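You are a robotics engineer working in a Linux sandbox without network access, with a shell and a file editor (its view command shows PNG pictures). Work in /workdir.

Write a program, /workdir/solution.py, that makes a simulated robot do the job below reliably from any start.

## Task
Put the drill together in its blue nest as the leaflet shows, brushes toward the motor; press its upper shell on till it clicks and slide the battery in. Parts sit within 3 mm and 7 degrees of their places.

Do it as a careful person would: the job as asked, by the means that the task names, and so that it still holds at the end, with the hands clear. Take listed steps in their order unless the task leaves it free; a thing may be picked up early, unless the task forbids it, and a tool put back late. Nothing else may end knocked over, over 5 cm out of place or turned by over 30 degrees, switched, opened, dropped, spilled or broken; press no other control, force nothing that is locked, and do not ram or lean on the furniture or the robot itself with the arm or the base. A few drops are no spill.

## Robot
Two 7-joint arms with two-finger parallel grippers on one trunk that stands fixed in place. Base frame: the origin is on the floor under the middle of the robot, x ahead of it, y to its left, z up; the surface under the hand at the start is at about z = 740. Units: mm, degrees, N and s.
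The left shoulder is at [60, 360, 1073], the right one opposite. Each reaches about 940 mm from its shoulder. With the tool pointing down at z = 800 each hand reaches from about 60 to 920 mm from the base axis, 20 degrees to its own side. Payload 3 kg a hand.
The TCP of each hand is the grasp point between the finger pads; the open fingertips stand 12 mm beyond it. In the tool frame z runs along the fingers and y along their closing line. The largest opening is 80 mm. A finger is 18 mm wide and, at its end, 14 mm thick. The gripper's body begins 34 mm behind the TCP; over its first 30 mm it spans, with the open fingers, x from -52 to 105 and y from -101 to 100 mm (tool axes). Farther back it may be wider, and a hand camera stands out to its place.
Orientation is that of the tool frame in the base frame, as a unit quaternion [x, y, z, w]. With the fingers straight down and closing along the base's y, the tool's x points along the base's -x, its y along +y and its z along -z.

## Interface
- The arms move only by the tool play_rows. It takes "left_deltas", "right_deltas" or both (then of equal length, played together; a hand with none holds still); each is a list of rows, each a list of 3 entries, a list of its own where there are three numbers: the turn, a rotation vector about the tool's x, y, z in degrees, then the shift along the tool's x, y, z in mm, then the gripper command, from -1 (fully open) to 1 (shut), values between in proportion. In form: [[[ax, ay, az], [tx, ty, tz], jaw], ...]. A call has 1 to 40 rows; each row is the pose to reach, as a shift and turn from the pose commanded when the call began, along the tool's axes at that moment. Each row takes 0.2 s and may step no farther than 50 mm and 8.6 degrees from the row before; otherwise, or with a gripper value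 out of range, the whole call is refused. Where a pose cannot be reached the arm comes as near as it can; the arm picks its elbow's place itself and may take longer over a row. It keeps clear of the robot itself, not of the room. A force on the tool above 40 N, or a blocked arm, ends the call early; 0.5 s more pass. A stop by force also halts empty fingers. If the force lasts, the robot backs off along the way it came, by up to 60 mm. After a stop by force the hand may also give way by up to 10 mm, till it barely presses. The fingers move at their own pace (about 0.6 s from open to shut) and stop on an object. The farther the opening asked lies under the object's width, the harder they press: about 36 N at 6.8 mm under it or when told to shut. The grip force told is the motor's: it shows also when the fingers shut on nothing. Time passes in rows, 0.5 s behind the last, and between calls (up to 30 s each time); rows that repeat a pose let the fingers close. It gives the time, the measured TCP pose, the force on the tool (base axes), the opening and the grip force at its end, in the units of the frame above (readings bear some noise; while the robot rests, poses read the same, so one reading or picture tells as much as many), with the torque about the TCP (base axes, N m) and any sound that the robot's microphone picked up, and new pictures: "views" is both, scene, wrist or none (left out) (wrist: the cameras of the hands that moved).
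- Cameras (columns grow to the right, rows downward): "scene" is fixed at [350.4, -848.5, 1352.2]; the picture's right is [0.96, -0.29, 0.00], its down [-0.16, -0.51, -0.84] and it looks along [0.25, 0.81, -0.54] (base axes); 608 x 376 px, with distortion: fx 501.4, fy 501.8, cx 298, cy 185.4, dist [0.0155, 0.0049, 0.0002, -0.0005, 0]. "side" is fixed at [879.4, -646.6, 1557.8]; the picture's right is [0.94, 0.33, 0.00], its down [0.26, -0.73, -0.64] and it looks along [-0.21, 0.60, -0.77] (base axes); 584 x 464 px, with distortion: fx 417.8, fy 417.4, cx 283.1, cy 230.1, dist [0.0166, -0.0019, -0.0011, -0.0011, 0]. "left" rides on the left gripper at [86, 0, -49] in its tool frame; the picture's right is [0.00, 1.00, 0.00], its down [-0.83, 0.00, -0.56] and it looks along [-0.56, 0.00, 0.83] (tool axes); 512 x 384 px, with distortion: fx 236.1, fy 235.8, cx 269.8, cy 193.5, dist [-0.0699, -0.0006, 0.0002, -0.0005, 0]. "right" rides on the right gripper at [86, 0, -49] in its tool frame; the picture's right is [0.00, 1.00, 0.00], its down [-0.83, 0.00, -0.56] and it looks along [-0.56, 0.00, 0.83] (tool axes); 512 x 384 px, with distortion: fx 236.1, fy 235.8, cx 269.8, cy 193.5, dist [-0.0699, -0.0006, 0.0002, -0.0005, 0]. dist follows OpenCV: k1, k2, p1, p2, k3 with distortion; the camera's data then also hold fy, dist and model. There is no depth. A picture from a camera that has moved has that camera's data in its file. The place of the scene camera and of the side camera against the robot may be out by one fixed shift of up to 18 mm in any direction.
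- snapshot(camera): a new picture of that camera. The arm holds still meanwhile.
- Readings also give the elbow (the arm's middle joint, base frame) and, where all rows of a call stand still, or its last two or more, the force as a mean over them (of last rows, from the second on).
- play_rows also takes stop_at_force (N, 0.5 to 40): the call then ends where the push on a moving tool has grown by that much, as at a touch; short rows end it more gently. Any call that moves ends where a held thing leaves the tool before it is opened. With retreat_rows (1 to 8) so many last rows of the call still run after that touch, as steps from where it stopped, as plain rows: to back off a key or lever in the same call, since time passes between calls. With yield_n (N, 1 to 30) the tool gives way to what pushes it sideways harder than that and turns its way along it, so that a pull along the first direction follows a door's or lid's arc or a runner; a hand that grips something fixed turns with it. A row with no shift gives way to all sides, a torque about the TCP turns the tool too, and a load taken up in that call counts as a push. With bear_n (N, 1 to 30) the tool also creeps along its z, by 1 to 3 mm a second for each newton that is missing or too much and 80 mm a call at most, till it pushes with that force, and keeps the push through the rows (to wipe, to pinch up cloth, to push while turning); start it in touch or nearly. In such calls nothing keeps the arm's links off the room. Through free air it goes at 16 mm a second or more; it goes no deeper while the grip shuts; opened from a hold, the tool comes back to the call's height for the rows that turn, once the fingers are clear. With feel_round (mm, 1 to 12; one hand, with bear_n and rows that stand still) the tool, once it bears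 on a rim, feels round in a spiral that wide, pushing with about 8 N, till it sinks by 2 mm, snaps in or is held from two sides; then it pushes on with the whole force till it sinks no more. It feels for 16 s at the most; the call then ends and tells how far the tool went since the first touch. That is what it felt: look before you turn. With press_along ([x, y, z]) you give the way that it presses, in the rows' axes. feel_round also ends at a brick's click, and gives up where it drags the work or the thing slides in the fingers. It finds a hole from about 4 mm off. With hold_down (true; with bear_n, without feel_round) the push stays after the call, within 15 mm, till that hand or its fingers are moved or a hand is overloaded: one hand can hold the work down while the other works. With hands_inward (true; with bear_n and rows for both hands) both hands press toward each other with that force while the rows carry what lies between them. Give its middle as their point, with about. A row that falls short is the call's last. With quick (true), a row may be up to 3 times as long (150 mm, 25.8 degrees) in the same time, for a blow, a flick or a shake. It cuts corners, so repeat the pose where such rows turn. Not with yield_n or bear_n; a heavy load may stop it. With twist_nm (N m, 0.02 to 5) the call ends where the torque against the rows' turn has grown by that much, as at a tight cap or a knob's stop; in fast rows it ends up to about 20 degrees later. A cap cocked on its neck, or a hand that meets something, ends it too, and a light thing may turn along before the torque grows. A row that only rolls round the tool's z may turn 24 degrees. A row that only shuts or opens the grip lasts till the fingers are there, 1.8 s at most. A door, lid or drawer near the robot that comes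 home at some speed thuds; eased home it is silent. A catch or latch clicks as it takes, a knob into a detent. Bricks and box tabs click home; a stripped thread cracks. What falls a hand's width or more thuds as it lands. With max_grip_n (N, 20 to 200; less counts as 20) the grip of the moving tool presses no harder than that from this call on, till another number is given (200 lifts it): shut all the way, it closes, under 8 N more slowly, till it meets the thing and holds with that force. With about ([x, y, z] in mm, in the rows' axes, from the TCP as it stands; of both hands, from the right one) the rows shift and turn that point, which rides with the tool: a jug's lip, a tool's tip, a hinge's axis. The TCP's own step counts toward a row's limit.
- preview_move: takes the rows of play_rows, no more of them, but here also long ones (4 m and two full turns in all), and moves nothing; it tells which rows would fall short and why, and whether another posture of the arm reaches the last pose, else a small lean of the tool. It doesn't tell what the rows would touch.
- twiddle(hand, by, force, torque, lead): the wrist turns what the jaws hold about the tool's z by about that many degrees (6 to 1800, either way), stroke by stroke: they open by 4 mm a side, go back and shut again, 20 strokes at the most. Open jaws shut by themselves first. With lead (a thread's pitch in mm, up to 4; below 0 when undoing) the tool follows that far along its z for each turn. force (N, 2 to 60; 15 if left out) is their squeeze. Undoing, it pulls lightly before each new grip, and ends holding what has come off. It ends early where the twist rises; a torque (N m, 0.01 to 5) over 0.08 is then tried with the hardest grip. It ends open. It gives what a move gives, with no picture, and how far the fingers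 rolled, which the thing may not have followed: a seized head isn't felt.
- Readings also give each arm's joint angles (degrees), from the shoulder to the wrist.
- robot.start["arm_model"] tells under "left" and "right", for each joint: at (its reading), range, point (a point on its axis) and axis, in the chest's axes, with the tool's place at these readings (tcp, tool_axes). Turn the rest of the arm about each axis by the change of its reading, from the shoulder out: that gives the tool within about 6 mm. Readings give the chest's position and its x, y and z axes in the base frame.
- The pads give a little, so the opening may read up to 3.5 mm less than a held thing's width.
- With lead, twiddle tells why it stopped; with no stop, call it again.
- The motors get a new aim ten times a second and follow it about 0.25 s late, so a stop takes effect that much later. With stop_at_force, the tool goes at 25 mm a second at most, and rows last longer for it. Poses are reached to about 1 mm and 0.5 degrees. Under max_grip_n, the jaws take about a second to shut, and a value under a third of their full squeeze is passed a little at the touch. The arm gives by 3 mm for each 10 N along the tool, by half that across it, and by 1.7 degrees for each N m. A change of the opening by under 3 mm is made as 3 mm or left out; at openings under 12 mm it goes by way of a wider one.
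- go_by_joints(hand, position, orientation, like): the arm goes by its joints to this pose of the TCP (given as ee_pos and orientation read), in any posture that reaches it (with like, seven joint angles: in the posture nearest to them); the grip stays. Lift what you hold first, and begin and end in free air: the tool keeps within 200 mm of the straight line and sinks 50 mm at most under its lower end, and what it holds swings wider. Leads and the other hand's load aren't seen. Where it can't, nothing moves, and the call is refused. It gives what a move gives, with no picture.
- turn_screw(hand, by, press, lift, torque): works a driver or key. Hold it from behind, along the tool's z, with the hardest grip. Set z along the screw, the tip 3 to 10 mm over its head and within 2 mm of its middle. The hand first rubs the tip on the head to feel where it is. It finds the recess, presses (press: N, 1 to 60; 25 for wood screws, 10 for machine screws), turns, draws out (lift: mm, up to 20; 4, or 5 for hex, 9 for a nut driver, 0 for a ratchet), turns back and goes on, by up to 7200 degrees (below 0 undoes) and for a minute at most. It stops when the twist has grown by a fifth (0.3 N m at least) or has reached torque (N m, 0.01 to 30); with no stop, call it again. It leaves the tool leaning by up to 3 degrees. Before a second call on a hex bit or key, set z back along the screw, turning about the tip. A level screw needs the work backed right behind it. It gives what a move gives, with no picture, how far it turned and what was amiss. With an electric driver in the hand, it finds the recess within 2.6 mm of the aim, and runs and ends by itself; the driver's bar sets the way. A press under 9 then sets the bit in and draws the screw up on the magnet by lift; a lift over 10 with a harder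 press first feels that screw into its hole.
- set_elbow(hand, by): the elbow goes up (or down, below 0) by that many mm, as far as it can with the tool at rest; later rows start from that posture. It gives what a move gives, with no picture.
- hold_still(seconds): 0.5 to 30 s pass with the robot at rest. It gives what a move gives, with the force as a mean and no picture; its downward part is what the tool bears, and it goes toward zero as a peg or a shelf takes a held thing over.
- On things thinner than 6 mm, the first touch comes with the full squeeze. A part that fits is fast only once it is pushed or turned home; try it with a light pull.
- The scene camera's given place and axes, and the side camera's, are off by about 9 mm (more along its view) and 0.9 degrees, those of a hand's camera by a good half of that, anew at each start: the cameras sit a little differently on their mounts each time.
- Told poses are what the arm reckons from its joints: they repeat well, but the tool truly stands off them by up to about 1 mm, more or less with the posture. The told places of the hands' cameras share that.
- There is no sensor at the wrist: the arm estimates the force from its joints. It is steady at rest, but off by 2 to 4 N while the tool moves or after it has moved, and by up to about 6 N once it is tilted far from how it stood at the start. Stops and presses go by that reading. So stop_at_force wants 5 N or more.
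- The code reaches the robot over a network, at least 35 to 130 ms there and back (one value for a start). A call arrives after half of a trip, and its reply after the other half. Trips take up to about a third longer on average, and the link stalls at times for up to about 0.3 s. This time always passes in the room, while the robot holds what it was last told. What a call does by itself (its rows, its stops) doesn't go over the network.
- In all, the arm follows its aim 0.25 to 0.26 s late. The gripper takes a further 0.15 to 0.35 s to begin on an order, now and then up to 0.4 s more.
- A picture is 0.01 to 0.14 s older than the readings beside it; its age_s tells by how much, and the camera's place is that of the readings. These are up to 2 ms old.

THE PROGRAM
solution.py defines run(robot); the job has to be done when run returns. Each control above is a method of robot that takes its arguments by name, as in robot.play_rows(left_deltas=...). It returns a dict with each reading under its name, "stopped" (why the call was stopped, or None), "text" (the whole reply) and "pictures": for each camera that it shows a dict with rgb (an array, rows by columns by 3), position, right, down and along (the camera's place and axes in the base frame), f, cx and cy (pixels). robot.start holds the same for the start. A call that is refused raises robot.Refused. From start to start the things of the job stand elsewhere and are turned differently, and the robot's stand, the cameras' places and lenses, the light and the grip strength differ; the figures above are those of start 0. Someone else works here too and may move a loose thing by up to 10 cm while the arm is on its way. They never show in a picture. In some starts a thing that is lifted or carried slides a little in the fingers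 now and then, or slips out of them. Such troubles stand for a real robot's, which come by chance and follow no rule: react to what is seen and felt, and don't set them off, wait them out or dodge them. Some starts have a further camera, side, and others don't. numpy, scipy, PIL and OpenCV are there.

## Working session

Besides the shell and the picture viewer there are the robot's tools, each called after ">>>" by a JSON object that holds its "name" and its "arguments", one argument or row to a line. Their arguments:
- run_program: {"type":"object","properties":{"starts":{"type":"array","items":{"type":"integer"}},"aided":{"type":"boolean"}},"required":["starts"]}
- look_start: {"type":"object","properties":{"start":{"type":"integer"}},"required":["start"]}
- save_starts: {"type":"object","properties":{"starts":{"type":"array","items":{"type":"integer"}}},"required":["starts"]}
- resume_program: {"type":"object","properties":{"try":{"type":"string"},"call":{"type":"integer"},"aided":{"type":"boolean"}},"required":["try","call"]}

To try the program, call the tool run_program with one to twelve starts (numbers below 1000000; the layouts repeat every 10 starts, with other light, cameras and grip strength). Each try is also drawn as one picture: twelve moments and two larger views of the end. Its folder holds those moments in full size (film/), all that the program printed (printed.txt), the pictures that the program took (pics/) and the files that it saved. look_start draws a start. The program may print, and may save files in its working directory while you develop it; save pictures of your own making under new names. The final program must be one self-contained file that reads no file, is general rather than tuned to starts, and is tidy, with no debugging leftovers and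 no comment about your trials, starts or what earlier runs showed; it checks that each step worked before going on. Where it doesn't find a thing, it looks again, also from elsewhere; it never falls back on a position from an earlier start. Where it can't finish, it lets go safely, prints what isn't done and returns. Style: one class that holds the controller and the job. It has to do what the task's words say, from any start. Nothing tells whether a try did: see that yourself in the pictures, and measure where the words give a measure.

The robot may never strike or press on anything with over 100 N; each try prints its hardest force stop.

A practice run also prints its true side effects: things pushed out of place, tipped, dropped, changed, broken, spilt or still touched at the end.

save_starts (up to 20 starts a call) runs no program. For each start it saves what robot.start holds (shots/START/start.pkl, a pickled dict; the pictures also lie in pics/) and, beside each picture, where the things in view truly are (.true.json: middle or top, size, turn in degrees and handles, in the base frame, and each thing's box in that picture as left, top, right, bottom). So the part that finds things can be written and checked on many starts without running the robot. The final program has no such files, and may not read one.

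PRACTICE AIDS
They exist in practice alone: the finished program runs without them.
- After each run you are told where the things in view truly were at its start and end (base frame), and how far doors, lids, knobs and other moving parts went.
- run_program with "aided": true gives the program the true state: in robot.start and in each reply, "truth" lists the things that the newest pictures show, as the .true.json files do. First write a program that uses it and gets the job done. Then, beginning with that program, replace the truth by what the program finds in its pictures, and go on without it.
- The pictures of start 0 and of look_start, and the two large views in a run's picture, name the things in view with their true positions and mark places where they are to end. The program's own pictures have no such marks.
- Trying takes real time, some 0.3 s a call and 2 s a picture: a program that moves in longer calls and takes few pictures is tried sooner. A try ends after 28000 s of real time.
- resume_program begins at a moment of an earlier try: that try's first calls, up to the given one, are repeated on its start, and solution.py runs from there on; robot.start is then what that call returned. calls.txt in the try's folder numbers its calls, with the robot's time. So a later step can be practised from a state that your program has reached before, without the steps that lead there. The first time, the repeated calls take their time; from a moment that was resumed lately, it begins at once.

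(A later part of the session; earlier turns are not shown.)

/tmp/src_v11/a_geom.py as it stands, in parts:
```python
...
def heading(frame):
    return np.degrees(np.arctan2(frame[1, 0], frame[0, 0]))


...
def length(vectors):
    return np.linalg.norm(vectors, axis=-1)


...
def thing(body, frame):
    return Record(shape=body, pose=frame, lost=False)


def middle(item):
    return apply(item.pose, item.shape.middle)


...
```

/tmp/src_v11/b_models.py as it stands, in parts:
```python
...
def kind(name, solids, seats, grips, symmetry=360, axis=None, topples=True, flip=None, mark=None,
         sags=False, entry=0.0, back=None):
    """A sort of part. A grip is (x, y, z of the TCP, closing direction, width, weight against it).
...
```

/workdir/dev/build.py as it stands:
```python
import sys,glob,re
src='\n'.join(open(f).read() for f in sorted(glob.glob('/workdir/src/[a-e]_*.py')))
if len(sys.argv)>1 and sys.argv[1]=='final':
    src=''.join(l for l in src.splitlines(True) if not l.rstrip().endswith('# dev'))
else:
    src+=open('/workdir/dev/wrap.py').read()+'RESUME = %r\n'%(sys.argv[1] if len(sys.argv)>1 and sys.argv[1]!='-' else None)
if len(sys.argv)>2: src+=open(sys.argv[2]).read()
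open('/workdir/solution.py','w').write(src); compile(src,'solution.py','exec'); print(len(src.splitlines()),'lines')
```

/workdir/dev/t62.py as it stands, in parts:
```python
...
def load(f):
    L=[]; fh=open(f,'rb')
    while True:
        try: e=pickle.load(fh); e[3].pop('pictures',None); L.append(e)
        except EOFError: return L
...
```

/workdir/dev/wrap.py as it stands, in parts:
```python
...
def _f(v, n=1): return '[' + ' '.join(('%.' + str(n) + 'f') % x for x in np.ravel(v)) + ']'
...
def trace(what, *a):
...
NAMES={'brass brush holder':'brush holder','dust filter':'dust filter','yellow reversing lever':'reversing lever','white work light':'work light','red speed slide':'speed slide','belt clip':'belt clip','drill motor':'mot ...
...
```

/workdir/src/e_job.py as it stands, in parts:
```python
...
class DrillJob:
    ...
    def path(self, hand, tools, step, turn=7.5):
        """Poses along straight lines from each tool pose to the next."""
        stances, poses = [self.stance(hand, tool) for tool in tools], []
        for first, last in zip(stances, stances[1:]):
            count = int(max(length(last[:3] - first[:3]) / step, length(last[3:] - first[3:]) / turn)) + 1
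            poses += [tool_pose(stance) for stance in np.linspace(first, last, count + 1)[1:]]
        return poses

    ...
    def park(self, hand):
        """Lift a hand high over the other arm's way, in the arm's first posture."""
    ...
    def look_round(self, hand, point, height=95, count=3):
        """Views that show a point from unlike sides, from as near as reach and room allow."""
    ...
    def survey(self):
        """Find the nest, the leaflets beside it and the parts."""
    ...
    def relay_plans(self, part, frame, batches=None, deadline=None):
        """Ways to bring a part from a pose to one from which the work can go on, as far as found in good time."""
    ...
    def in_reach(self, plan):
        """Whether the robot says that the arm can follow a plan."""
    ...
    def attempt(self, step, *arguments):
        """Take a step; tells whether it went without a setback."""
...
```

```bash
cd /workdir; cat > dev/exp_short.py <<'EOF'
def experiment(job):
    job.survey(); trace('checkpoint', job)
    far = sorted(job.parts[:-2], key=lambda p: -min(length((h.shoulder - middle(p))[:2]) for h in job.hands))[:5]
    full = job.leaning_takes
    for n, p in enumerate(far):
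        for k in (8, 7, 6) if n % 2 == 0 else (7, 6):
            job.leaning_takes = lambda q, f: islice(full(q, f), k, k + 1)
            plan = next((plan for plan in islice(job.relay_plans(p, p.pose, 1), 12) if job.in_reach(plan)), None)
            if plan: break
        if not plan:
            print('Setback: none for', p.kind.name); continue
        job.choose_plan = lambda q: plan
        ok = job.attempt(job.advance, p)
        job.look_round(plan.hand, middle(p), 110, 1)
        want = middle(thing(p.shape, plan.goal))
        got = [(t['centre'], t['yaw'], t['tilt']) for t in job.reading['truth'] if NAMES.get(t['name']) == p.kind.name]
        print('RESULT', p.kind.name, 'batch', k, ok, 'want', _f(want), round(heading(plan.goal)), 'got', got, 'width', p.__dict__.get('width'))
    job.park(job.hands[1]); job.park(job.hands[0])
EOF
python3 dev/build.py - dev/exp_short.py
```

```text
2017 lines
```

>>> {"name": "run_program", "arguments": {
  "starts": [126,135,121],
  "aided": true
}}

```text
start 126: the program ran to its end; ended at 275 s after 86 calls; force stops 0; side effects: none; picture: runs/059_start126/film.png
truly, at the start (base frame, mm): gear unit with chuck middle [768.0, 188.0, 760.0], turned -89.0 degrees; drill motor middle [594.0, 199.0, 758.0], turned 61.0 degrees; brass brush holder middle [752.0, -161.0, 752.0], turned 18.0 degrees; brass brush holder middle [922.0, 159.0, 752.0], turned -159.0 degrees; dust filter middle [667.0, 192.0, 753.0], turned -162.0 degrees; red speed slide middle [458.0, -82.0, 751.0], turned 169.0 degrees; white work light middle [419.0, -42.0, 751.0], turned 56.0 degrees; yellow reversing lever middle [770.0, -88.0, 751.0], turned -140.0 degrees; belt clip middle [535.0, 177.0, 751.0], turned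 96.0 degrees; trigger switch middle [413.0, 136.0, 756.0], turned -144.0 degrees; blue capacitor middle [554.0, -221.0, 755.0], turned -149.0 degrees; green control board middle [655.0, 75.0, 756.0], turned 82.0 degrees; grey terminal block middle [641.0, -223.0, 755.0], turned -105.0 degrees; drill battery middle [418.0, -159.0, 764.0], turned 117.0 degrees; upper drill shell middle [595.0, -366.0, 752.0], turned 70.0 degrees; lower drill shell middle [637.0, -84.0, 758.0], turned -90.0 degrees
truly, at the end (base frame, mm): gear unit with chuck middle [768.0, 188.0, 760.0], turned -89.0 degrees; drill motor middle [594.0, 199.0, 758.0], turned 61.0 degrees; brass brush holder middle [752.0, -161.0, 752.0], turned 18.0 degrees; brass brush holder middle [922.0, 159.0, 752.0], turned -159.0 degrees; dust filter middle [667.0, 192.0, 753.0], turned -162.0 degrees; red speed slide middle [458.0, -82.0, 751.0], turned 169.0 degrees; white work light middle [419.0, -42.0, 751.0], turned 56.0 degrees; yellow reversing lever middle [770.0, -88.0, 751.0], turned -140.0 degrees; belt clip middle [535.0, 177.0, 751.0], turned 96.0 degrees; trigger switch middle [413.0, 136.0, 756.0], turned -144.0 degrees; blue capacitor middle [554.0, -221.0, 755.0], turned -149.0 degrees; green control board middle [440.0, 40.0, 756.0], turned 126.0 degrees; grey terminal block middle [641.0, -223.0, 755.0], turned -105.0 degrees; drill battery middle [418.0, -159.0, 764.0], turned 117.0 degrees; upper drill shell middle [595.0, -366.0, 752.0], turned 70.0 degrees
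Setback: none for brush holder
Setback: none for reversing lever
Setback: the left hand met something on its way down.
Setback: none for brush holder
Setback: the brush holder stands otherwise than it seemed.
cpu 140 real 301 robot 275 calls 86

start 135: the program ran to its end; ended at 268 s after 84 calls; force stops 0; side effects: none; picture: runs/059_start135/film.png
truly, at the start (base frame, mm): gear unit with chuck middle [720.0, 275.0, 760.0], turned -168.0 degrees; drill motor middle [760.0, 34.0, 758.0], turned -89.0 degrees; brass brush holder middle [707.0, 179.0, 752.0], turned -102.0 degrees; brass brush holder middle [701.0, 98.0, 752.0], turned -178.0 degrees; dust filter middle [571.0, 213.0, 753.0], turned -161.0 degrees; red speed slide middle [544.0, -202.0, 751.0], turned 93.0 degrees; white work light middle [898.0, 254.0, 751.0], turned 55.0 degrees; yellow reversing lever middle [399.0, 13.0, 751.0], turned 134.0 degrees; belt clip middle [655.0, 147.0, 751.0], turned 70.0 degrees; trigger switch middle [577.0, 84.0, 756.0], turned 96.0 degrees; blue capacitor middle [801.0, -68.0, 755.0], turned 169.0 degrees; green control board middle [784.0, 144.0, 756.0], turned -60.0 degrees; grey terminal block middle [757.0, -164.0, 755.0], turned -157.0 degrees; drill battery middle [390.0, -173.0, 764.0], turned 147.0 degrees; upper drill shell middle [633.0, -373.0, 752.0], turned 0.0 degrees; lower drill shell middle [637.0, -84.0, 758.0], turned -90.0 degrees
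truly, at the end (base frame, mm): gear unit with chuck middle [720.0, 275.0, 760.0], turned -168.0 degrees; drill motor middle [760.0, 34.0, 758.0], turned -89.0 degrees; brass brush holder middle [707.0, 179.0, 752.0], turned -102.0 degrees; brass brush holder middle [701.0, 98.0, 752.0], turned -178.0 degrees; dust filter middle [571.0, 213.0, 753.0], turned -161.0 degrees; red speed slide middle [544.0, -202.0, 751.0], turned 93.0 degrees; white work light middle [461.0, -19.0, 751.0], turned 114.0 degrees; yellow reversing lever middle [399.0, 13.0, 751.0], turned 134.0 degrees; belt clip middle [655.0, 147.0, 751.0], turned 70.0 degrees; trigger switch middle [577.0, 84.0, 756.0], turned 96.0 degrees; blue capacitor middle [801.0, -68.0, 755.0], turned 169.0 degrees; green control board middle [794.0, 141.0, 756.0], turned -3.0 degrees; grey terminal block middle [440.0, 59.0, 755.0], turned -94.0 degrees; drill battery middle [390.0, -173.0, 764.0], turned 147.0 degrees; upper drill shell middle [633.0, -373.0, 752.0], turned 0.0 degrees
Setback: none for capacitor
Setback: none for motor
Setback: the fingers did not close on the control board.
cpu 165 real 324 robot 268 calls 84

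start 121: the program ran to its end; ended at 373 s after 114 calls; force stops 0; side effects: none; picture: runs/059_start121/film.png
truly, at the start (base frame, mm): gear unit with chuck middle [812.0, 172.0, 760.0], turned 37.0 degrees; drill motor middle [854.0, -46.0, 758.0], turned -84.0 degrees; brass brush holder middle [658.0, 97.0, 752.0], turned 88.0 degrees; brass brush holder middle [714.0, 54.0, 752.0], turned 149.0 degrees; dust filter middle [419.0, 7.0, 753.0], turned 9.0 degrees; red speed slide middle [522.0, 23.0, 751.0], turned -19.0 degrees; white work light middle [833.0, -127.0, 751.0], turned 156.0 degrees; yellow reversing lever middle [423.0, -46.0, 751.0], turned 20.0 degrees; belt clip middle [458.0, -222.0, 751.0], turned -54.0 degrees; trigger switch middle [615.0, 121.0, 756.0], turned -88.0 degrees; blue capacitor middle [724.0, 109.0, 755.0], turned 88.0 degrees; green control board middle [833.0, 87.0, 756.0], turned 57.0 degrees; grey terminal block middle [767.0, 79.0, 755.0], turned 39.0 degrees; drill battery middle [558.0, -303.0, 764.0], turned 57.0 degrees; upper drill shell middle [762.0, -393.0, 752.0], turned 96.0 degrees; lower drill shell middle [687.0, -134.0, 758.0], turned -90.0 degrees
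truly, at the end (base frame, mm): gear unit with chuck middle [784.0, 151.0, 761.0], turned 8.0 degrees; drill motor middle [854.0, -46.0, 758.0], turned -84.0 degrees; brass brush holder middle [658.0, 97.0, 752.0], turned 88.0 degrees; brass brush holder middle [714.0, 54.0, 752.0], turned 149.0 degrees; dust filter middle [419.0, 7.0, 753.0], turned 9.0 degrees; red speed slide middle [522.0, 23.0, 751.0], turned -19.0 degrees; white work light middle [833.0, -127.0, 751.0], turned 156.0 degrees; yellow reversing lever middle [423.0, -46.0, 751.0], turned 20.0 degrees; belt clip middle [458.0, -222.0, 751.0], turned -54.0 degrees; trigger switch middle [605.0, 111.0, 756.0], turned -50.0 degrees; blue capacitor middle [724.0, 109.0, 755.0], turned 88.0 degrees; green control board middle [501.0, -39.0, 756.0], turned 57.0 degrees; grey terminal block middle [540.0, 81.0, 755.0], turned 39.0 degrees; drill battery middle [558.0, -303.0, 764.0], turned 57.0 degrees; upper drill shell middle [762.0, -393.0, 752.0], turned 96.0 degrees
Setback: none for motor
Setback: none for work light
Setback: the left hand met something on its way down.
Setback: the trigger switch is not where it was.
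cpu 164 real 359 robot 373 calls 114
```

```bash
cd /workdir; cp /tmp/final_v11.py solution.py; for r in runs/059_*; do echo == $r; grep -E "PLAN|RESULT|Setback|preview|touch|before grip" $r/trace.txt | cut -c1-230; done
```

```text
== runs/059_start121
Setback: none for motor
#44 PLAN control board left cost 10 at [826 80 768 -133 45 0] w 9 26  to [494 -49 767 -123 45 0] cpu 123 t 99
#47   fit before grip support 0.00 delta [-0.09 0.07 -0.52 0.12 -0.03 0.01]
#52   . l [494.3 -49.1 767.4] miss [2.2 0.2 -2.5 -0.1 -0.1 -0.0] F [0.7 -0.1 0.3] gap 7.7 37.9 {'stop_at_force': 6} stopped in row 11 (left hand): touch
RESULT control board batch 7 True want [500.0 -40.0 756.0] 57 got [([501.0, -39.0, 756.0], 57.0, 0)] width 7.7
Setback: none for work light
#58 PLAN gear unit left cost 20 at [775 151 763 -172 45 -0] w 37 61  to [424 112 763 -142 45 0] cpu 132 t 165
#61   fit before grip support 0.00 delta [0.63 0.07 -0.19 -0.23 -0.00 -0.02]
#65   . l [424.6 112.2 831.2] miss [41.9 0.3 -41.0 0.1 -0.0 -0.1] F [1.0 0.0 -4.9] gap 37.8 35.4 {'stop_at_force': 7} stopped in row 2 (left hand): touch
#67   . l [774.0 150.6 831.3] miss [40.4 0.8 -41.3 0.3 -0.2 0.1] F [-0.1 -0.7 -4.7] gap 37.8 35.9 {'stop_at_force': 7} stopped in row 2 (left hand): touch
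#68   . l [774.4 150.4 830.8] miss [56.2 -0.0 -56.0 -0.1 0.1 -0.0] F [-0.9 -1.0 -3.1] gap 37.8 35.4 {'stop_at_force': 6} stopped in row 3 (left hand): touch
Setback: the left hand met something on its way down.
RESULT gear unit batch 7 False want [460.0 140.0 760.6] 38 got [([784.0, 151.0, 761.0], 8.0, 0)] width 38.5
Setback: the trigger switch is not where it was.
#99 PLAN terminal block left cost 0 at [757 71 767 -141 45 0] w 9 22  to [529 71 767 -141 45 0] cpu 161 t 313
#102   fit before grip support 0.00 delta [0.91 0.36 -0.44 0.19 -0.33 -0.03]
#107   . l [530.2 71.4 767.1] miss [3.7 0.5 -2.1 -0.2 0.2 0.2] F [1.4 0.2 0.4] gap 8.3 38.3 {'stop_at_force': 6} stopped in row 11 (left hand): touch
RESULT terminal block batch 8 True want [540.0 80.0 755.0] 39 got [([540.0, 81.0, 755.0], 39.0, 0)] width 8.3
== runs/059_start126
Setback: none for brush holder
Setback: none for reversing lever
#45 PLAN gear unit left cost 8 at [765 182 760 -99 45 -0] w 40 65  to [420 255 760 -89 45 -0] cpu 122 t 99
#48   . l [765.6 181.6 772.3] miss [7.9 0.4 -8.4 -0.0 -0.1 -0.0] F [0.5 -2.9 0.1] gap 65.1 0.0 {'stop_at_force': 7} stopped in row 8 (left hand): touch
Setback: the left hand met something on its way down.
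RESULT gear unit batch 8 False want [420.0 260.0 760.6] -89 got [([768.0, 188.0, 760.0], -89.0, 0)] width None
Setback: none for brush holder
Setback: the brush holder stands otherwise than it seemed.
#71 PLAN control board left cost 2 at [653 61 768 -98 45 0] w 9 22  to [448 29 767 -53 45 -0] cpu 138 t 238
#74   fit before grip support 0.00 delta [-0.66 0.55 0.25 -0.45 -0.12 0.37]
#79   . l [448.5 28.3 768.1] miss [1.5 -0.3 -2.4 -0.0 0.2 0.1] F [0.7 -0.9 0.4] gap 7.7 35.2 {'stop_at_force': 6} stopped in row 11 (left hand): touch
RESULT control board batch 8 True want [440.0 40.0 756.0] 127 got [([440.0, 40.0, 756.0], 126.0, 0)] width 7.7
== runs/059_start135
#44 PLAN work light left cost 22 at [888 255 761 -185 45 -0] w 15 31  to [454 -29 760 -125 45 0] cpu 129 t 102
#47   fit before grip support 0.00 delta [0.61 0.06 -0.20 -0.67 0.10 0.54]
#52   . l [454.3 -29.1 761.6] miss [3.4 0.6 -3.1 0.2 -0.1 0.0] F [-1.3 0.9 2.2] gap 16.8 40.1 {'stop_at_force': 6} stopped in row 11 (left hand): touch
RESULT work light batch 7 True want [460.0 -20.0 750.3] 145 got [([461.0, -19.0, 751.0], 114.0, 0)] width 16.8
Setback: none for capacitor
Setback: none for motor
#58 PLAN control board left cost 7 at [771 142 768 -180 45 -0] w 26 43  to [427 53 767 -150 45 0] cpu 154 t 172
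#61   fit before grip support 0.00 delta [1.77 1.23 -2.40 0.40 -0.10 -0.49]
Setback: the fingers did not close on the control board.
RESULT control board batch 7 False want [440.0 60.0 756.0] 120 got [([794.0, 141.0, 756.0], -3.0, 0)] width 7.1
#69 PLAN terminal block right cost 23 at [757 -175 770 -89 45 0] w 26 41  to [450 55 770 -24 45 0] cpu 162 t 227
#72   fit before grip support 0.00 delta [-0.69 -0.32 0.32 0.23 -0.18 -0.30]
#77   . r [450.1 54.7 770.6] miss [1.5 -0.6 -2.4 -0.2 -0.2 -0.0] F [2.4 0.7 -1.0] gap 25.8 39.3 {'stop_at_force': 6} stopped in row 11 (right hand): touch
RESULT terminal block batch 7 True want [440.0 60.0 755.0] 66 got [([440.0, 59.0, 755.0], -94.0, 0)] width 25.8
```

```bash
cd /workdir; sed -n '/^#58 PLAN/,/^#74/p' runs/059_start121/trace.txt | cut -c1-200; sed -n '/^#45 PLAN/,/^#50/p' runs/059_start126/trace.txt | cut -c1-200; python3 - <<'EOF'
import sys; sys.path.insert(0,'/workdir/dev'); import log
L=log.load('059_start121')
for e in L:
    if e[0] in (65,68): print(e[3]['text'][:900]); print(e[3]['left_joint angles'])
EOF
```

```text
#58 PLAN gear unit left cost 20 at [775 151 763 -172 45 -0] w 37 61  to [424 112 763 -142 45 0] cpu 132 t 165
#59   . l [715.0 144.0 832.7] miss [0.4 -0.6 -0.4 0.0 0.0 0.2] F [0.2 -1.5 -1.4] gap 61.0 0.0  
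#59   recognise gear unit [0.39] newest 0.39 shares [1.00]
#60   . l [774.3 151.7 803.4] miss [0.2 -0.3 0.0 0.4 0.0 -0.0] F [0.2 -0.7 -1.0] gap 61.0 0.0  
#60   recognise gear unit [0.36] newest 0.32 shares [1.00 1.00]
#61   . l [773.9 151.3 762.6] miss [-0.6 -0.0 0.1 0.2 0.0 0.1] F [0.8 -1.3 -1.0] gap 61.0 0.1 {'stop_at_force': 7} 
#61   recognise gear unit [0.32] newest 0.26 shares [1.00 1.00 1.00]
#61   fit before grip support 0.00 delta [0.63 0.07 -0.19 -0.23 -0.00 -0.02]
#62   . l [773.8 151.2 762.7] miss [-0.6 0.1 -0.0 0.2 0.0 0.1] F [-0.3 -0.7 -1.1] gap 38.5 38.3  
#63   . l [773.4 150.8 778.2] miss [-0.6 0.4 -0.7 0.3 0.0 0.0] F [0.5 -0.6 -4.2] gap 38.3 36.8  
#64   . l [424.0 111.7 832.1] miss [-0.1 0.3 -0.1 0.0 0.1 -0.1] F [2.2 0.0 -4.6] gap 37.8 36.1  
#65   . l [424.6 112.2 831.2] miss [41.9 0.3 -41.0 0.1 -0.0 -0.1] F [1.0 0.0 -4.9] gap 37.8 35.4 {'stop_at_force': 7} stopped in row 2 (left hand): touch
#66   . l [773.5 150.8 831.7] miss [-1.1 0.5 -0.5 0.3 -0.2 0.1] F [-0.2 -0.9 -5.2] gap 37.8 35.6  
#67   . l [774.0 150.6 831.3] miss [40.4 0.8 -41.3 0.3 -0.2 0.1] F [-0.1 -0.7 -4.7] gap 37.8 35.9 {'stop_at_force': 7} stopped in row 2 (left hand): touch
#68   . l [774.4 150.4 830.8] miss [56.2 -0.0 -56.0 -0.1 0.1 -0.0] F [-0.9 -1.0 -3.1] gap 37.8 35.4 {'stop_at_force': 6} stopped in row 3 (left hand): touch
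#69   . l [774.4 150.4 830.8] miss [0.0 -0.0 -0.0 0.0 0.0 -0.0] F [-0.9 -1.2 -3.5] gap 37.8 35.8  
#70   . l [774.4 150.4 830.8] miss [0.0 -0.0 -0.0 0.0 0.0 -0.0] F [-0.6 -1.0 -1.2] gap 48.8 0.0  
#71   . l [774.0 150.0 858.3] miss [-0.7 0.3 0.0 0.1 0.0 0.0] F [0.4 -0.4 -2.4] gap 48.8 0.0  
Setback: the left hand met something on its way down.
#72   . l [774.1 150.1 858.2] miss [-0.3 0.1 0.2 -0.0 0.0 0.0] F [0.3 -0.4 -2.3] gap 48.8 0.1  
#73   . l [759.3 126.9 850.4] miss [-0.1 -0.4 -0.4 -0.1 0.1 0.3] F [0.0 -0.8 0.6] gap 79.7 0.1  
RESULT gear unit batch 7 False want [460.0 140.0 760.6] 38 got [([784.0, 151.0, 761.0], 8.0, 0)] width 38.5
#75   . l [759.3 126.9 850.6] miss [-0.0 -0.2 -0.4 -0.2 0.2 0.3] F [0.0 -0.7 0.6] gap 79.7 0.1  
#76   . l [658.5 98.3 834.8] miss [-0.2 -0.2 0.2 -0.0 0.2 0.3] F [0.5 0.3 -0.9] gap 79.7 0.0  
#77   . l [628.9 158.8 835.2] miss [0.7 -0.1 -0.2 -0.1 -0.1 0.4] F [1.1 -0.2 0.4] gap 79.7 0.1  
#78   . l [688.4 38.2 834.7] miss [0.1 0.3 0.3 -0.2 0.1 0.3] F [0.5 -0.2 0.1] gap 79.7 0.2  
#78   recognise brush holder [0.77, 0.62, 0.63, 0.61] newest 0.83 shares [1.00 1.00 1.00]
#79   . l [688.4 38.3 834.7] miss [-0.1 0.2 0.1 -0.2 0.1 0.4] F [0.6 -0.2 0.0] gap 79.7 0.1  
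#80   . l [744.7 25.0 835.0] miss [0.1 -0.0 0.0 -0.0 0.0 0.2] F [0.2 -0.1 0.9] gap 79.7 0.0  
#81   . l [715.1 54.5 835.3] miss [-0.1 0.7 -0.3 0.1 -0.1 0.2] F [1.0 -0.3 0.7] gap 79.7 0.0  
#82   . l [684.2 85.4 834.6] miss [0.5 0.0 0.4 0.1 -0.3 0.3] F [1.4 -0.5 0.6] gap 79.7 0.0  
#82   recognise brush holder [0.81, 0.64, 0.67, 0.64] newest 0.74 shares [1.00 1.00 1.00]
#83   . l [684.2 85.4 834.5] miss [0.3 0.0 0.3 0.1 -0.3 0.4] F [1.4 -0.5 0.6] gap 79.7 0.0  
#84   . l [738.2 79.5 835.0] miss [0.3 0.1 0.0 0.2 0.2 0.2] F [0.3 -0.7 0.5] gap 79.7 0.1  
#85   . l [768.4 49.4 835.5] miss [-0.4 0.2 -0.5 -0.1 0.0 0.3] F [0.1 -0.7 0.4] gap 79.7 0.1  
#86   . l [797.9 79.2 835.2] miss [0.3 -0.1 -0.2 0.2 0.1 0.4] F [-1.2 -1.3 0.1] gap 79.7 0.1  
#86   recognise terminal block [0.43, 0.02] newest 0.38 shares [1.00 1.00 1.00]
#87   . l [797.9 79.3 835.3] miss [0.1 -0.0 -0.2 0.2 0.1 0.4] F [-1.1 -1.3 0.1] gap 79.7 0.1  
#88   . l [694.6 80.8 835.6] miss [0.0 -0.5 -0.6 -0.1 0.1 -0.0] F [0.4 -0.8 0.2] gap 79.7 0.0  
#89   . l [694.3 80.9 835.1] miss [-0.3 -0.5 -0.1 -0.1 0.0 -0.1] F [0.7 -0.7 -0.2] gap 79.7 0.0  
#90   . l [724.4 110.0 834.7] miss [-0.3 0.2 0.3 0.1 0.1 0.2] F [0.4 0.0 -0.7] gap 79.7 0.1  
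#91   . l [724.1 110.6 835.2] miss [0.2 0.3 -0.2 0.2 -0.1 0.2] F [1.0 -0.4 0.4] gap 79.7 0.0  
#91   recognise capacitor [0.7] newest 0.74 shares [1.00 1.00 1.00]
#92   . l [724.1 110.5 835.2] miss [0.1 0.1 -0.1 0.2 -0.1 0.2] F [1.0 -0.3 0.4] gap 79.7 0.1  
#93   . l [584.8 121.3 839.1] miss [-0.1 -0.4 0.1 -0.1 0.1 0.3] F [1.1 0.1 -0.3] gap 79.7 0.1  
#94   . l [615.1 150.5 839.7] miss [0.1 -0.4 -0.5 0.3 -0.0 0.3] F [0.1 -0.3 0.0] gap 79.7 0.1  
#95   . l [674.6 60.3 839.0] miss [0.7 0.0 0.2 0.2 0.1 0.3] F [0.5 0.6 0.1] gap 79.7 0.0  
#95   recognise trigger switch [0.1] newest 0.23 shares [1.00 1.00 1.00]
Setback: the trigger switch is not where it was.
#96   . l [674.6 60.4 839.0] miss [0.2 0.1 0.1 0.2 0.1 0.3] F [0.5 0.6 0.1] gap 79.7 0.0  
#97   . l [585.2 121.8 839.1] miss [0.3 -0.9 0.1 0.1 0.0 0.5] F [1.6 -0.6 0.7] gap 79.7 0.0  
#98   . l [615.0 150.6 839.8] miss [0.1 -0.3 -0.6 -0.1 -0.0 0.2] F [0.2 -1.0 0.3] gap 79.7 0.1  
#99   . l [674.9 61.1 838.6] miss [-0.2 0.1 0.6 -0.0 0.0 0.1] F [0.9 -0.3 0.2] gap 79.7 0.0  
#99 found trigger switch ('[606 111 756]', -50, 0.66)
#99 EXAMINED trigger switch [606 111 756] up [-0.00 0.00 1.00] yaw -50 score 0.66 truth [([605.0, 111.0, 756.0], -50.0, 0)] cpu 161
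#99 PLAN terminal block left cost 0 at [757 71 767 -141 45 0] w 9 22  to [529 71 767 -141 45 0] cpu 161 t 313
#100   . l [710.3 32.6 832.6] miss [0.1 0.0 -0.6 0.2 0.2 0.2] F [-0.1 0.1 -1.4] gap 22.7 0.0  
#100   recognise terminal block [0.36, -0.0] newest 0.36 shares [1.00]
#101   . l [757.7 70.4 791.6] miss [0.1 0.5 0.5 -0.2 0.3 0.1] F [-0.2 0.2 -1.9] gap 22.7 0.0  
#101   recognise terminal block [0.35, 0.01] newest 0.35 shares [1.00 1.00]
#102   . l [756.2 70.2 767.2] miss [-0.4 -0.3 -0.4 -0.4 0.3 0.2] F [0.6 0.7 0.1] gap 22.7 0.1 {'stop_at_force': 7} 
#102   recognise terminal block [0.38, -0.01] newest 0.43 shares [1.00 1.00 1.00]
#102   fit before grip support 0.00 delta [0.91 0.36 -0.44 0.19 -0.33 -0.03]
#103   . l [756.3 70.3 767.2] miss [-0.3 -0.3 -0.3 -0.2 0.3 0.2] F [0.6 0.7 0.1] gap 8.3 38.1  
#104   . l [756.6 70.2 782.1] miss [-0.2 -0.1 -0.1 -0.2 0.2 0.2] F [0.6 1.1 -1.6] gap 8.3 38.1  
#105   . l [528.4 71.4 831.6] miss [-0.5 -0.7 0.2 -0.1 0.2 0.3] F [2.9 0.5 -0.7] gap 8.3 38.0  
#106   . l [529.2 72.1 776.4] miss [0.8 -0.7 0.3 -0.2 0.2 0.3] F [1.2 0.3 -0.3] gap 8.3 37.7 {'stop_at_force': 7} 
#107   . l [530.2 71.4 767.1] miss [3.7 0.5 -2.1 -0.2 0.2 0.2] F [1.4 0.2 0.4] gap 8.3 38.3 {'stop_at_force': 6} stopped in row 11 (left hand): touch
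#108   . l [530.2 71.5 767.1] miss [0.0 -0.1 0.0 -0.0 0.0 0.0] F [1.5 0.3 0.5] gap 8.3 38.0  
#109   . l [529.2 72.1 767.2] miss [-0.2 -1.2 -0.3 -0.0 0.0 0.0] F [1.6 0.3 -0.2] gap 15.1 0.1  
#110   . l [528.9 71.6 794.4] miss [-1.1 -1.0 -0.1 -0.0 0.0 0.1] F [2.0 0.6 -1.1] gap 15.1 0.0  
#111   . l [528.8 71.9 832.2] miss [-0.2 -0.8 -0.3 -0.0 0.0 0.1] F [1.2 -0.3 -1.6] gap 15.1 0.1  
#112   . l [569.9 79.9 850.2] miss [0.1 -0.1 -0.2 0.2 0.1 -0.1] F [1.7 0.0 0.4] gap 79.9 0.1  
RESULT terminal block batch 8 True want [540.0 80.0 755.0] 39 got [([540.0, 81.0, 755.0], 39.0, 0)] width 8.3
#113   . l [560.3 200.1 1020.3] miss [-0.3 0.1 -0.3 0.0 -0.0 -0.5] F [-0.4 -0.2 -0.7] gap 79.9 0.0  
#114 note parked left [7.40 10.30 -5.20 74.40 1.00 95.30 2.20] None
#45 PLAN gear unit left cost 8 at [765 182 760 -99 45 -0] w 40 65  to [420 255 760 -89 45 -0] cpu 122 t 99
#46   . l [756.9 123.5 832.9] miss [0.7 0.2 0.3 -0.0 0.0 0.1] F [0.3 -1.2 -0.2] gap 65.1 0.0  
#46   recognise gear unit [0.44] newest 0.44 shares [1.00]
#47   . l [765.2 182.7 803.4] miss [0.2 -0.0 0.3 -0.1 -0.0 0.1] F [0.4 -0.9 -1.1] gap 65.1 0.1  
#47   recognise gear unit [0.39] newest 0.34 shares [1.00 1.00]
#48   . l [765.6 181.6 772.3] miss [7.9 0.4 -8.4 -0.0 -0.1 -0.0] F [0.5 -2.9 0.1] gap 65.1 0.0 {'stop_at_force': 7} stopped in row 8 (left hand): touch
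Setback: the left hand met something on its way down.
#49   . l [765.1 182.3 832.8] miss [0.6 -0.6 0.3 0.0 -0.1 0.1] F [2.2 -1.3 -0.6] gap 65.1 0.1  
#50   . l [767.7 156.4 850.1] miss [-0.3 0.1 -0.1 -0.1 0.1 0.0] F [1.0 0.8 0.4] gap 80.1 0.1  
time: 193.3
left_ee_pos: [424.6, 112.2, 831.2]
left_orientation: [0.874, 0.3, 0.362, -0.124]
left_ft_force: [1.0, 0.0, -4.9]
left_torque: [0.2, 0.16, -0.1]
left_finger_gap: 37.8
left_grasp_force: 35.4
left_joint angles: [58.5, 14.9, -12.9, 144.0, -73.0, 43.8, -31.0]
left_elbow: [159.0, 233.9, 1358.0]
right_ee_pos: [660.0, -330.1, 1280.0]
right_orientation: [0.001, 1.0, -0.001, 0.002]
right_ft_force: [1.6, 0.8, 2.0]
right_torque: [0.07, 0.21, 0.08]
right_finger_gap: 79.9
right_grasp_force: 0.0
right_joint angles: [8.3, 10.2, -6.3, 74.6, 1.0, 95.1, 2.3]
right_elbow: [197.0, -348.8, 1368.9]
left joints allow a turn about the tool's z of: [170.0, -150.0]
chest position: [0.1, 0.0, 1073.2]
chest axes: [[1.0, 0.0, 0.0], [0.0, 1.0, -0.0001], [0.0, 0.0001, 1.0]]
stopped in row 2 (left hand): the force on the tool changed by as much as was asked; the commanded pose now lies on the row's line, as 
[58.5, 14.9, -12.9, 144.0, -73.0, 43.8, -31.0]
time: 200.2
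left_ee_pos: [774.4, 150.4, 830.8]
left_orientation: [0.922, 0.063, 0.381, -0.027]
left_ft_force: [-0.9, -1.0, -3.1]
left_torque: [0.11, 0.03, 0.18]
left_finger_gap: 37.8
left_grasp_force: 35.4
left_joint angles: [28.6, 47.4, -18.6, 93.1, -85.3, 6.4, -68.5]
left_elbow: [322.9, 246.2, 1229.0]
right_ee_pos: [660.2, -330.3, 1279.9]
right_orientation: [0.001, 1.0, -0.001, 0.002]
right_ft_force: [-0.6, 0.5, -0.1]
right_torque: [0.08, 0.01, 0.11]
right_finger_gap: 79.9
right_grasp_force: 0.1
right_joint angles: [8.3, 10.2, -6.3, 74.6, 1.0, 95.0, 2.3]
right_elbow: [197.0, -348.8, 1368.9]
left joints allow a turn about the tool's z of: [140.0, -320.0]
chest position: [0.2, -0.1, 1073.2]
chest axes: [[1.0, 0.0, -0.0001], [0.0, 1.0, 0.0], [0.0001, 0.0, 1.0]]
stopped in row 3 (left hand): the force on the tool changed by as much as was asked; the commanded pose now lies on the row's lin
[28.6, 47.4, -18.6, 93.1, -85.3, 6.4, -68.5]
```

```bash
cd /workdir; grep -h -B1 "stop_at_force': 7} stopped" runs/05[4-5]_*/trace.txt | cut -c1-200 | head -60; echo; grep -l "met something" runs/*/printed.txt
```

```text
#412 TILT belt clip 4 t 920.3
#412   . r [571.3 -153.7 785.1] miss [-0.5 -4.1 -0.1 -0.0 0.5 -0.2] F [-1.7 -3.7 -1.2] gap 0.0 24.2 {'stop_at_force': 7} stopped in row 20 (right hand): touch
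--
#390 TILT belt clip 4 t 888.8
#390   . r [570.9 -153.2 785.9] miss [-0.0 -3.6 -0.4 0.2 0.1 -0.2] F [2.6 -0.3 -0.8] gap 0.0 27.3 {'stop_at_force': 7} stopped in row 22 (right hand): touch
--
#405 TILT belt clip 4 t 1059.6
#405   . r [571.4 -153.8 786.0] miss [-0.2 -4.8 -0.3 -0.1 -0.1 0.3] F [-0.8 -2.0 1.0] gap 0.0 24.1 {'stop_at_force': 7} stopped in row 20 (right hand): touch
--
#369 TILT belt clip 6 t 885.5
#369   . r [570.8 -153.6 786.2] miss [0.1 -4.2 -0.6 -0.0 0.0 0.0] F [0.0 -1.0 1.1] gap 0.0 26.5 {'stop_at_force': 7} stopped in row 23 (right hand): touch
--
#376 TILT yellow reversing lever 4 t 898.9
#376   . r [657.6 -46.6 786.6] miss [-0.3 3.4 -0.8 -0.1 -0.0 0.0] F [-2.5 2.2 -1.4] gap 0.0 26.3 {'stop_at_force': 7} stopped in row 21 (right hand): touch
--
#397 TILT belt clip 3 t 1086.5
#397   . r [571.5 -153.2 785.7] miss [-0.4 -3.4 -0.2 -0.2 0.1 -0.2] F [1.6 0.6 -0.5] gap 0.0 20.4 {'stop_at_force': 7} stopped in row 20 (right hand): touch
--
#403 TILT belt clip 3 t 1100.0
#403   . r [657.8 -47.5 786.3] miss [0.2 3.3 -0.9 0.0 -0.0 -0.2] F [0.9 2.8 1.0] gap 0.0 20.3 {'stop_at_force': 7} stopped in row 22 (right hand): touch
--
#343 TILT belt clip 6 t 828.5
#343   . r [571.4 -203.6 786.1] miss [0.0 -3.2 -0.5 -0.1 0.1 -0.0] F [-1.4 -3.3 -0.4] gap 0.0 21.8 {'stop_at_force': 7} stopped in row 22 (right hand): touch
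--
#348 TILT yellow reversing lever 6 t 841.2
#348   . r [658.4 -98.3 786.0] miss [-0.3 3.1 -0.6 0.2 -0.1 -0.1] F [-1.5 1.7 -0.4] gap 0.0 21.5 {'stop_at_force': 7} stopped in row 23 (right hand): touch
--
#348 TILT belt clip 5 t 865.5
#348   . r [571.4 -153.5 786.5] miss [0.2 -4.5 -0.4 0.3 0.0 0.0] F [-0.9 0.8 -1.1] gap 0.0 30.9 {'stop_at_force': 7} stopped in row 21 (right hand): touch
--
#348 TILT belt clip 3 t 846.4
#348   . r [571.9 -54.2 785.6] miss [-0.1 -3.5 -0.2 -0.0 0.2 -0.3] F [-1.0 -1.8 -0.1] gap 0.0 25.5 {'stop_at_force': 7} stopped in row 21 (right hand): touch

runs/025_start12/printed.txt
runs/026_start28/printed.txt
runs/032_start49/printed.txt
runs/032_start51/printed.txt
runs/041_start87/printed.txt
runs/041_start89/printed.txt
runs/042_start86/printed.txt
runs/050_start120/printed.txt
runs/050_start121/printed.txt
runs/050_start123/printed.txt
runs/051_start120/printed.txt
runs/056_start139/printed.txt
runs/059_start121/printed.txt
runs/059_start126/printed.txt
```

```bash
cd /workdir; cat > solution.py <<'EOF'
import numpy as np
from scipy.spatial.transform import Rotation
def run(robot):
    r=robot.start; R=Rotation.from_quat(r['left_orientation']).as_matrix(); z0=r['left_ee_pos'][2]
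    def go(dz,step,**o):
        n=int(abs(dz)/step)+1
        rows=[[[0,0,0],(R.T@np.array([0,0,dz*(i+1)/n])).tolist(),1] for i in range(n)]
        return robot.play_rows(left_deltas=rows,views='none',**o)
    for step,force in ((5,7),(5,7),(5,9),(5,12),(2,7),(1.2,6),(1.2,9),(3,6),(3,9),(3,12),(5,7),(1.2,6),(5,9)):
        r=go(-30,step,stop_at_force=force)
        print(step,force,'went %.1f'%(z0-r['left_ee_pos'][2]),r['left_ft_force'],r['left_torque'],r['left_finger_gap'],(r['stopped'] or '')[:40])
        r=go(z0-r['left_ee_pos'][2],10)
    r=robot.snapshot(camera='left'); r=robot.snapshot(camera='scene')
    print([t for t in r.get('truth',[]) if 'gear' in t['name']])
    for i in range(10):
        r=go(-3,4); print(r['left_ee_pos'],r['left_ft_force'])
EOF
```

```text
(no output)
```

>>> {"name": "resume_program", "arguments": {
  "try": "059_start121",
  "call": 64,
  "aided": true
}}

```text
start 121: the program ran to its end; ended at 238 s after 38 calls; force stops 0; side effects: dr gears is still touched; picture: runs/060_start121/film.png
truly, at the start (base frame, mm): gear unit with chuck middle [812.0, 172.0, 760.0], turned 37.0 degrees; drill motor middle [854.0, -46.0, 758.0], turned -84.0 degrees; brass brush holder middle [658.0, 97.0, 752.0], turned 88.0 degrees; brass brush holder middle [714.0, 54.0, 752.0], turned 149.0 degrees; dust filter middle [419.0, 7.0, 753.0], turned 9.0 degrees; red speed slide middle [522.0, 23.0, 751.0], turned -19.0 degrees; white work light middle [833.0, -127.0, 751.0], turned 156.0 degrees; yellow reversing lever middle [423.0, -46.0, 751.0], turned 20.0 degrees; belt clip middle [458.0, -222.0, 751.0], turned -54.0 degrees; trigger switch middle [615.0, 121.0, 756.0], turned -88.0 degrees; blue capacitor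 middle [724.0, 109.0, 755.0], turned 88.0 degrees; green control board middle [833.0, 87.0, 756.0], turned 57.0 degrees; grey terminal block middle [767.0, 79.0, 755.0], turned 39.0 degrees; drill battery middle [558.0, -303.0, 764.0], turned 57.0 degrees; upper drill shell middle [762.0, -393.0, 752.0], turned 96.0 degrees; lower drill shell middle [687.0, -134.0, 758.0], turned -90.0 degrees
truly, at the end (base frame, mm): gear unit with chuck middle [462.0, 142.0, 784.0], turned 38.0 degrees; drill motor middle [854.0, -46.0, 758.0], turned -84.0 degrees; brass brush holder middle [658.0, 97.0, 752.0], turned 88.0 degrees; brass brush holder middle [714.0, 54.0, 752.0], turned 149.0 degrees; dust filter middle [419.0, 7.0, 753.0], turned 9.0 degrees; red speed slide middle [522.0, 23.0, 751.0], turned -19.0 degrees; white work light middle [833.0, -127.0, 751.0], turned 156.0 degrees; yellow reversing lever middle [423.0, -46.0, 751.0], turned 20.0 degrees; belt clip middle [458.0, -222.0, 751.0], turned -54.0 degrees; trigger switch middle [604.0, 113.0, 756.0], turned -49.0 degrees; blue capacitor middle [724.0, 109.0, 755.0], turned 88.0 degrees; green control board middle [501.0, -39.0, 756.0], turned 57.0 degrees; grey terminal block middle [767.0, 79.0, 755.0], turned 39.0 degrees; drill battery middle [558.0, -303.0, 764.0], turned 57.0 degrees; upper drill shell middle [762.0, -393.0, 752.0], turned 96.0 degrees; lower drill shell middle [687.0, -134.0, 758.0], turned -90.0 degrees
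5 7 went 1.0 [1.0, 0.0, -4.9] [0.2, 0.16, -0.1] 37.8 stopped in row 2 (left hand): the force 
5 7 went 1.3 [1.2, 0.7, -5.1] [0.2, 0.09, -0.05] 37.8 stopped in row 2 (left hand): the force 
5 9 went 2.9 [1.5, 1.4, -5.0] [-0.06, 0.34, -0.1] 37.8 stopped in row 3 (left hand): the force 
5 12 went 28.7 [-1.3, -0.5, -0.3] [0.17, 0.1, 0.02] 37.8 
2 7 went 8.8 [-0.2, 0.1, -3.3] [-0.02, 0.07, -0.02] 37.8 stopped in row 7 (left hand): the force 
1.2 6 went 8.6 [0.9, 1.0, -1.9] [0.09, 0.18, 0.17] 37.8 stopped in row 9 (left hand): the force 
1.2 9 went 10.1 [-0.4, 0.7, -3.9] [0.07, 0.08, 0.03] 37.8 stopped in row 13 (left hand): the force
3 6 went 9.7 [-0.3, -0.8, -3.3] [0.22, 0.01, 0.19] 37.8 stopped in row 6 (left hand): the force 
3 9 went 29.1 [0.1, -0.2, 0.5] [0.43, 0.0, 0.18] 37.8 
3 12 went 29.9 [-0.3, -1.4, 1.3] [0.19, 0.14, 0.1] 37.8 
5 7 went 10.9 [1.0, 0.1, -4.2] [0.06, 0.24, -0.1] 37.8 stopped in row 4 (left hand): the force 
1.2 6 went 9.6 [0.3, -0.1, -3.0] [-0.03, 0.34, -0.05] 37.8 stopped in row 11 (left hand): the force
5 9 went 8.8 [0.2, 0.3, -3.3] [-0.01, 0.19, -0.15] 37.8 stopped in row 4 (left hand): the force 
[{'name': 'gear unit with chuck', 'centre': [459.0, 139.0, 802.0], 'size': [124.0, 41.0, 41.0], 'yaw': 38.0, 'tilt': 39, 'foot_top_z': [747.0, 856.0]}]
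[424.1, 111.2, 829.4] [1.0, 0.8, -4.5]
[423.9, 112.0, 826.4] [0.9, -0.3, -4.0]
[423.7, 111.2, 823.5] [1.1, 0.4, -1.7]
[422.9, 110.6, 822.4] [-0.4, -0.1, 2.5]
[423.1, 110.8, 819.3] [-0.2, -2.0, 2.0]
[423.8, 111.6, 815.6] [-0.1, -1.6, 1.2]
[423.6, 111.6, 812.4] [0.7, -1.4, 0.3]
[423.4, 111.3, 809.7] [-0.2, -1.7, 1.1]
[422.9, 110.8, 806.9] [-0.4, -1.7, 1.6]
[423.5, 112.0, 803.7] [0.3, -0.9, 0.4]
```

```bash
cd /workdir; cp /tmp/final_v11.py solution.py; grep -H -E "PLAN (gear unit|motor)" runs/0[3-5]*/trace.txt | grep -v "cost [0-4] " | grep -E " to \[|w 37|w 68" | sed 's#runs/##; s#/trace.txt##' | cut -c1-150 | awk '{k=$4 $5 $6 $7 $8 $9 $10 $11 $12 $13 $14 $15; if(!(k in s)){s[k]=1; print}}' | head -50; sed -n 86,105p src/b_models.py
```

```text
030_start34:#212 PLAN motor right cost 6 at [765 4 768 86 -12 0] w 36 49  to [527 72 768 131 -12 0] cpu 194 t 534
030_start37:#193 PLAN motor left cost 13 at [799 61 763 -24 -12 0] w 68 77  to [440 0 762 -24 -12 0] cpu 130 t 410
030_start39:#361 PLAN motor right cost 16 at [792 -4 764 178 24 -0] w 68 77  to [440 -80 763 178 24 0] cpu 288 t 955
030_start39:#391 PLAN gear unit left cost 9 at [773 163 766 -113 24 -0] w 40 58  to [526 153 766 -50 24 -0] cpu 295 t 1025
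031_start41:#195 PLAN motor right cost 21 at [854 -47 764 186 35 0] w 68 77  to [480 0 764 186 35 0] cpu 190 t 415
031_start41:#225 PLAN gear unit left cost 27 at [786 151 763 38 -0 0] w 37 50   cpu 197 t 484
031_start44:#205 PLAN motor right cost 6 at [765 3 768 86 -12 0] w 36 49  to [527 72 768 131 -12 0] cpu 221 t 476
031_start44:#231 PLAN motor left cost 10 at [729 111 761 34 -0 0] w 68 77  to [520 80 761 34 0 0] cpu 263 t 569
032_start47:#248 PLAN motor left cost 13 at [800 62 762 -24 -12 -0] w 68 77  to [440 0 762 -24 -12 0] cpu 184 t 581
032_start48:#332 PLAN motor right cost 19 at [813 -18 764 200 24 0] w 68 77  to [440 0 763 200 24 0] cpu 329 t 969
035_start49:#250 PLAN motor right cost 16 at [792 -5 764 178 24 -0] w 68 77  to [440 -80 763 178 24 0] cpu 270 t 678
035_start49:#256 PLAN motor right cost 16 at [802 -34 763 5 -12 -0] w 68 77  to [440 -80 762 5 -12 0] cpu 297 t 701
035_start49:#367 PLAN gear unit left cost 8 at [773 163 766 -113 24 -0] w 40 58  to [526 153 766 -50 24 -0] cpu 422 t 1098
035_start51:#287 PLAN motor right cost 21 at [855 -46 764 186 35 0] w 68 77  to [480 0 764 186 35 0] cpu 364 t 847
035_start51:#318 PLAN gear unit left cost 27 at [786 152 764 37 -0 0] w 37 50   cpu 371 t 918
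035_start51:#336 PLAN gear unit left cost 38 at [736 227 764 -71 -0 -0] w 37 50   cpu 413 t 995
038_start57:#200 PLAN motor left cost 13 at [799 61 763 -24 -12 -0] w 68 77  to [440 0 762 -24 -12 0] cpu 162 t 424
038_start64:#182 PLAN motor right cost 6 at [765 4 769 86 -12 0] w 36 49  to [527 72 768 131 -12 0] cpu 188 t 394
038_start69:#216 PLAN gear unit left cost 8 at [773 164 766 -113 24 -0] w 40 58  to [526 153 766 -50 24 0] cpu 177 t 472
040_start81:#194 PLAN motor right cost 21 at [853 -47 765 186 35 -0] w 68 77  to [480 0 764 186 35 0] cpu 199 t 446
040_start81:#219 PLAN motor right cost 10 at [751 -101 773 181 -0 -3] w 68 77  to [480 0 761 181 0 0] cpu 227 t 508
040_start81:#249 PLAN gear unit left cost 27 at [785 151 763 37 -0 0] w 37 50   cpu 234 t 593
040_start81:#261 PLAN gear unit left cost 32 at [781 150 764 42 0 -0] w 37 50   cpu 260 t 626
040_start82:#769 PLAN motor right cost 40 at [768 -545 778 -120 -24 -0] w 35 48  to [397 -11 761 195 46 0] cpu 1014 t 2674
040_start82:#785 PLAN motor right cost 35 at [772 -537 773 -112 -12 0] w 36 49  to [408 -14 770 203 53 0] cpu 1039 t 2748
040_start82:#797 PLAN motor right cost 41 at [780 -530 776 -109 0 -0] w 31 44  to [409 -15 780 206 66 0] cpu 1052 t 2789
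040_start82:#808 PLAN motor right cost 37 at [775 -549 778 -101 -12 0] w 35 48  to [404 -24 764 214 53 -0] cpu 1066 t 2829
040_start82:#828 PLAN motor right cost 42 at [777 -540 782 -110 -12 0] w 25 38  to [401 -18 773 205 53 0] cpu 1105 t 2923
040_start82:#840 PLAN motor right cost 41 at [774 -549 778 -114 -12 0] w 35 48  to [400 -16 763 201 53 0] cpu 1120 t 2966
040_start82:#852 PLAN motor right cost 50 at [782 -530 776 -112 0 0] w 31 44  to [409 -13 780 203 66 -0] cpu 1132 t 3008
040_start82:#912 PLAN motor right cost 27 at [776 -539 773 -63 -24 0] w 35 48  to [472 17 768 27 45 0] cpu 1193 t 3206
045_start101:#196 PLAN motor right cost 18 at [855 -46 758 186 24 0] w 68 77  to [480 0 758 186 24 0] cpu 101 t 414
045_start101:#231 PLAN gear unit left cost 28 at [786 153 763 38 -0 0] w 37 50   cpu 105 t 486
045_start99:#183 PLAN motor right cost 14 at [792 -4 759 178 24 -0] w 68 77  to [440 -80 758 178 24 0] cpu 103 t 424
045_start99:#219 PLAN gear unit left cost 9 at [773 164 766 -113 24 -0] w 40 58  to [526 153 766 -50 24 -0] cpu 108 t 497
046_start107:#192 PLAN motor left cost 11 at [800 61 757 -24 -12 0] w 68 77  to [440 0 757 -24 -12 -0] cpu 104 t 440
046_start109:#309 PLAN motor right cost 13 at [792 -5 759 178 24 0] w 68 77  to [440 -80 758 178 24 0] cpu 126 t 632
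046_start109:#340 PLAN gear unit left cost 10 at [773 162 760 -77 -22 0] w 40 59  to [526 153 761 -50 -22 0] cpu 133 t 704
046_start111:#215 PLAN motor right cost 16 at [854 -46 759 185 35 0] w 68 77  to [480 0 759 185 35 0] cpu 124 t 498
046_start111:#252 PLAN gear unit left cost 27 at [786 152 763 38 -0 0] w 37 50   cpu 128 t 583
047_start119:#353 PLAN motor right cost 14 at [792 -5 759 179 24 0] w 68 77  to [420 -80 758 179 24 0] cpu 284 t 1044
047_start119:#384 PLAN gear unit left cost 8 at [773 162 766 -113 24 -0] w 40 58  to [526 153 766 -50 24 -0] cpu 305 t 1130
050_start121:#307 PLAN motor right cost 18 at [855 -45 759 186 35 -0] w 68 77  to [480 0 759 186 35 0] cpu 289 t 829
050_start121:#351 PLAN gear unit left cost 27 at [786 153 763 38 0 0] w 37 50   cpu 321 t 955
055_start137:#174 PLAN motor left cost 11 at [800 61 758 -24 -12 -0] w 68 77  to [440 0 757 -24 -12 0] cpu 140 t 423
059_start121:#58 PLAN gear unit left cost 20 at [775 151 763 -172 45 -0] w 37 61  to [424 112 763 -142 45 0] cpu 132 t 165
059_start126:#45 PLAN gear unit left cost 8 at [765 182 760 -99 45 -0] w 40 65  to [420 255 760 -89 45 -0] cpu 122 t 99


def motor():
    axis = pose((0, 0, 18.1))
    return [drum("steel", axis, (-21.3, 16.8), (-20.3, 17.8), (19.9, 17.8), (20.9, 16.8)),
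            drum("black", axis, (-9.1, 17.9), (8.7, 17.9)), drum("steel", axis, (-23.7, 3.7), (-19, 3.7)),
            drum("copper", axis, (19, 14.9), (21, 14.9)), drum("copper", axis, (20, 6.6), (35.3, 6.6)),
            drum("steel", axis, (36.5, 8.3), (43.8, 8.3))]


def gear_unit():
    axis = pose((0, 0, 20.7))
    return [drum("steel", axis, (13.9, 17.1), (18, 20.6), (59.9, 20.6), (60.9, 19.6)),
            drum("steel", axis, (-5, 16.1), (18, 16.1)), drum("black", axis, (55, 5.5), (61, 5.5)),
            drum("black", axis, (-20.1, 19.1), (-19.1, 20.1), (1, 20.1), (2, 19.1)),
            drum("black", axis, (-25, 15), (-15, 15)),
            drum("black", axis, (-52.8, 15.7), (-49.8, 18.7), (-21.8, 18.7)),
            drum("steel", axis, (-56, 9), (-52.3, 14)), drum("steel", axis, (-62.6, 3), (-55, 4))]
```

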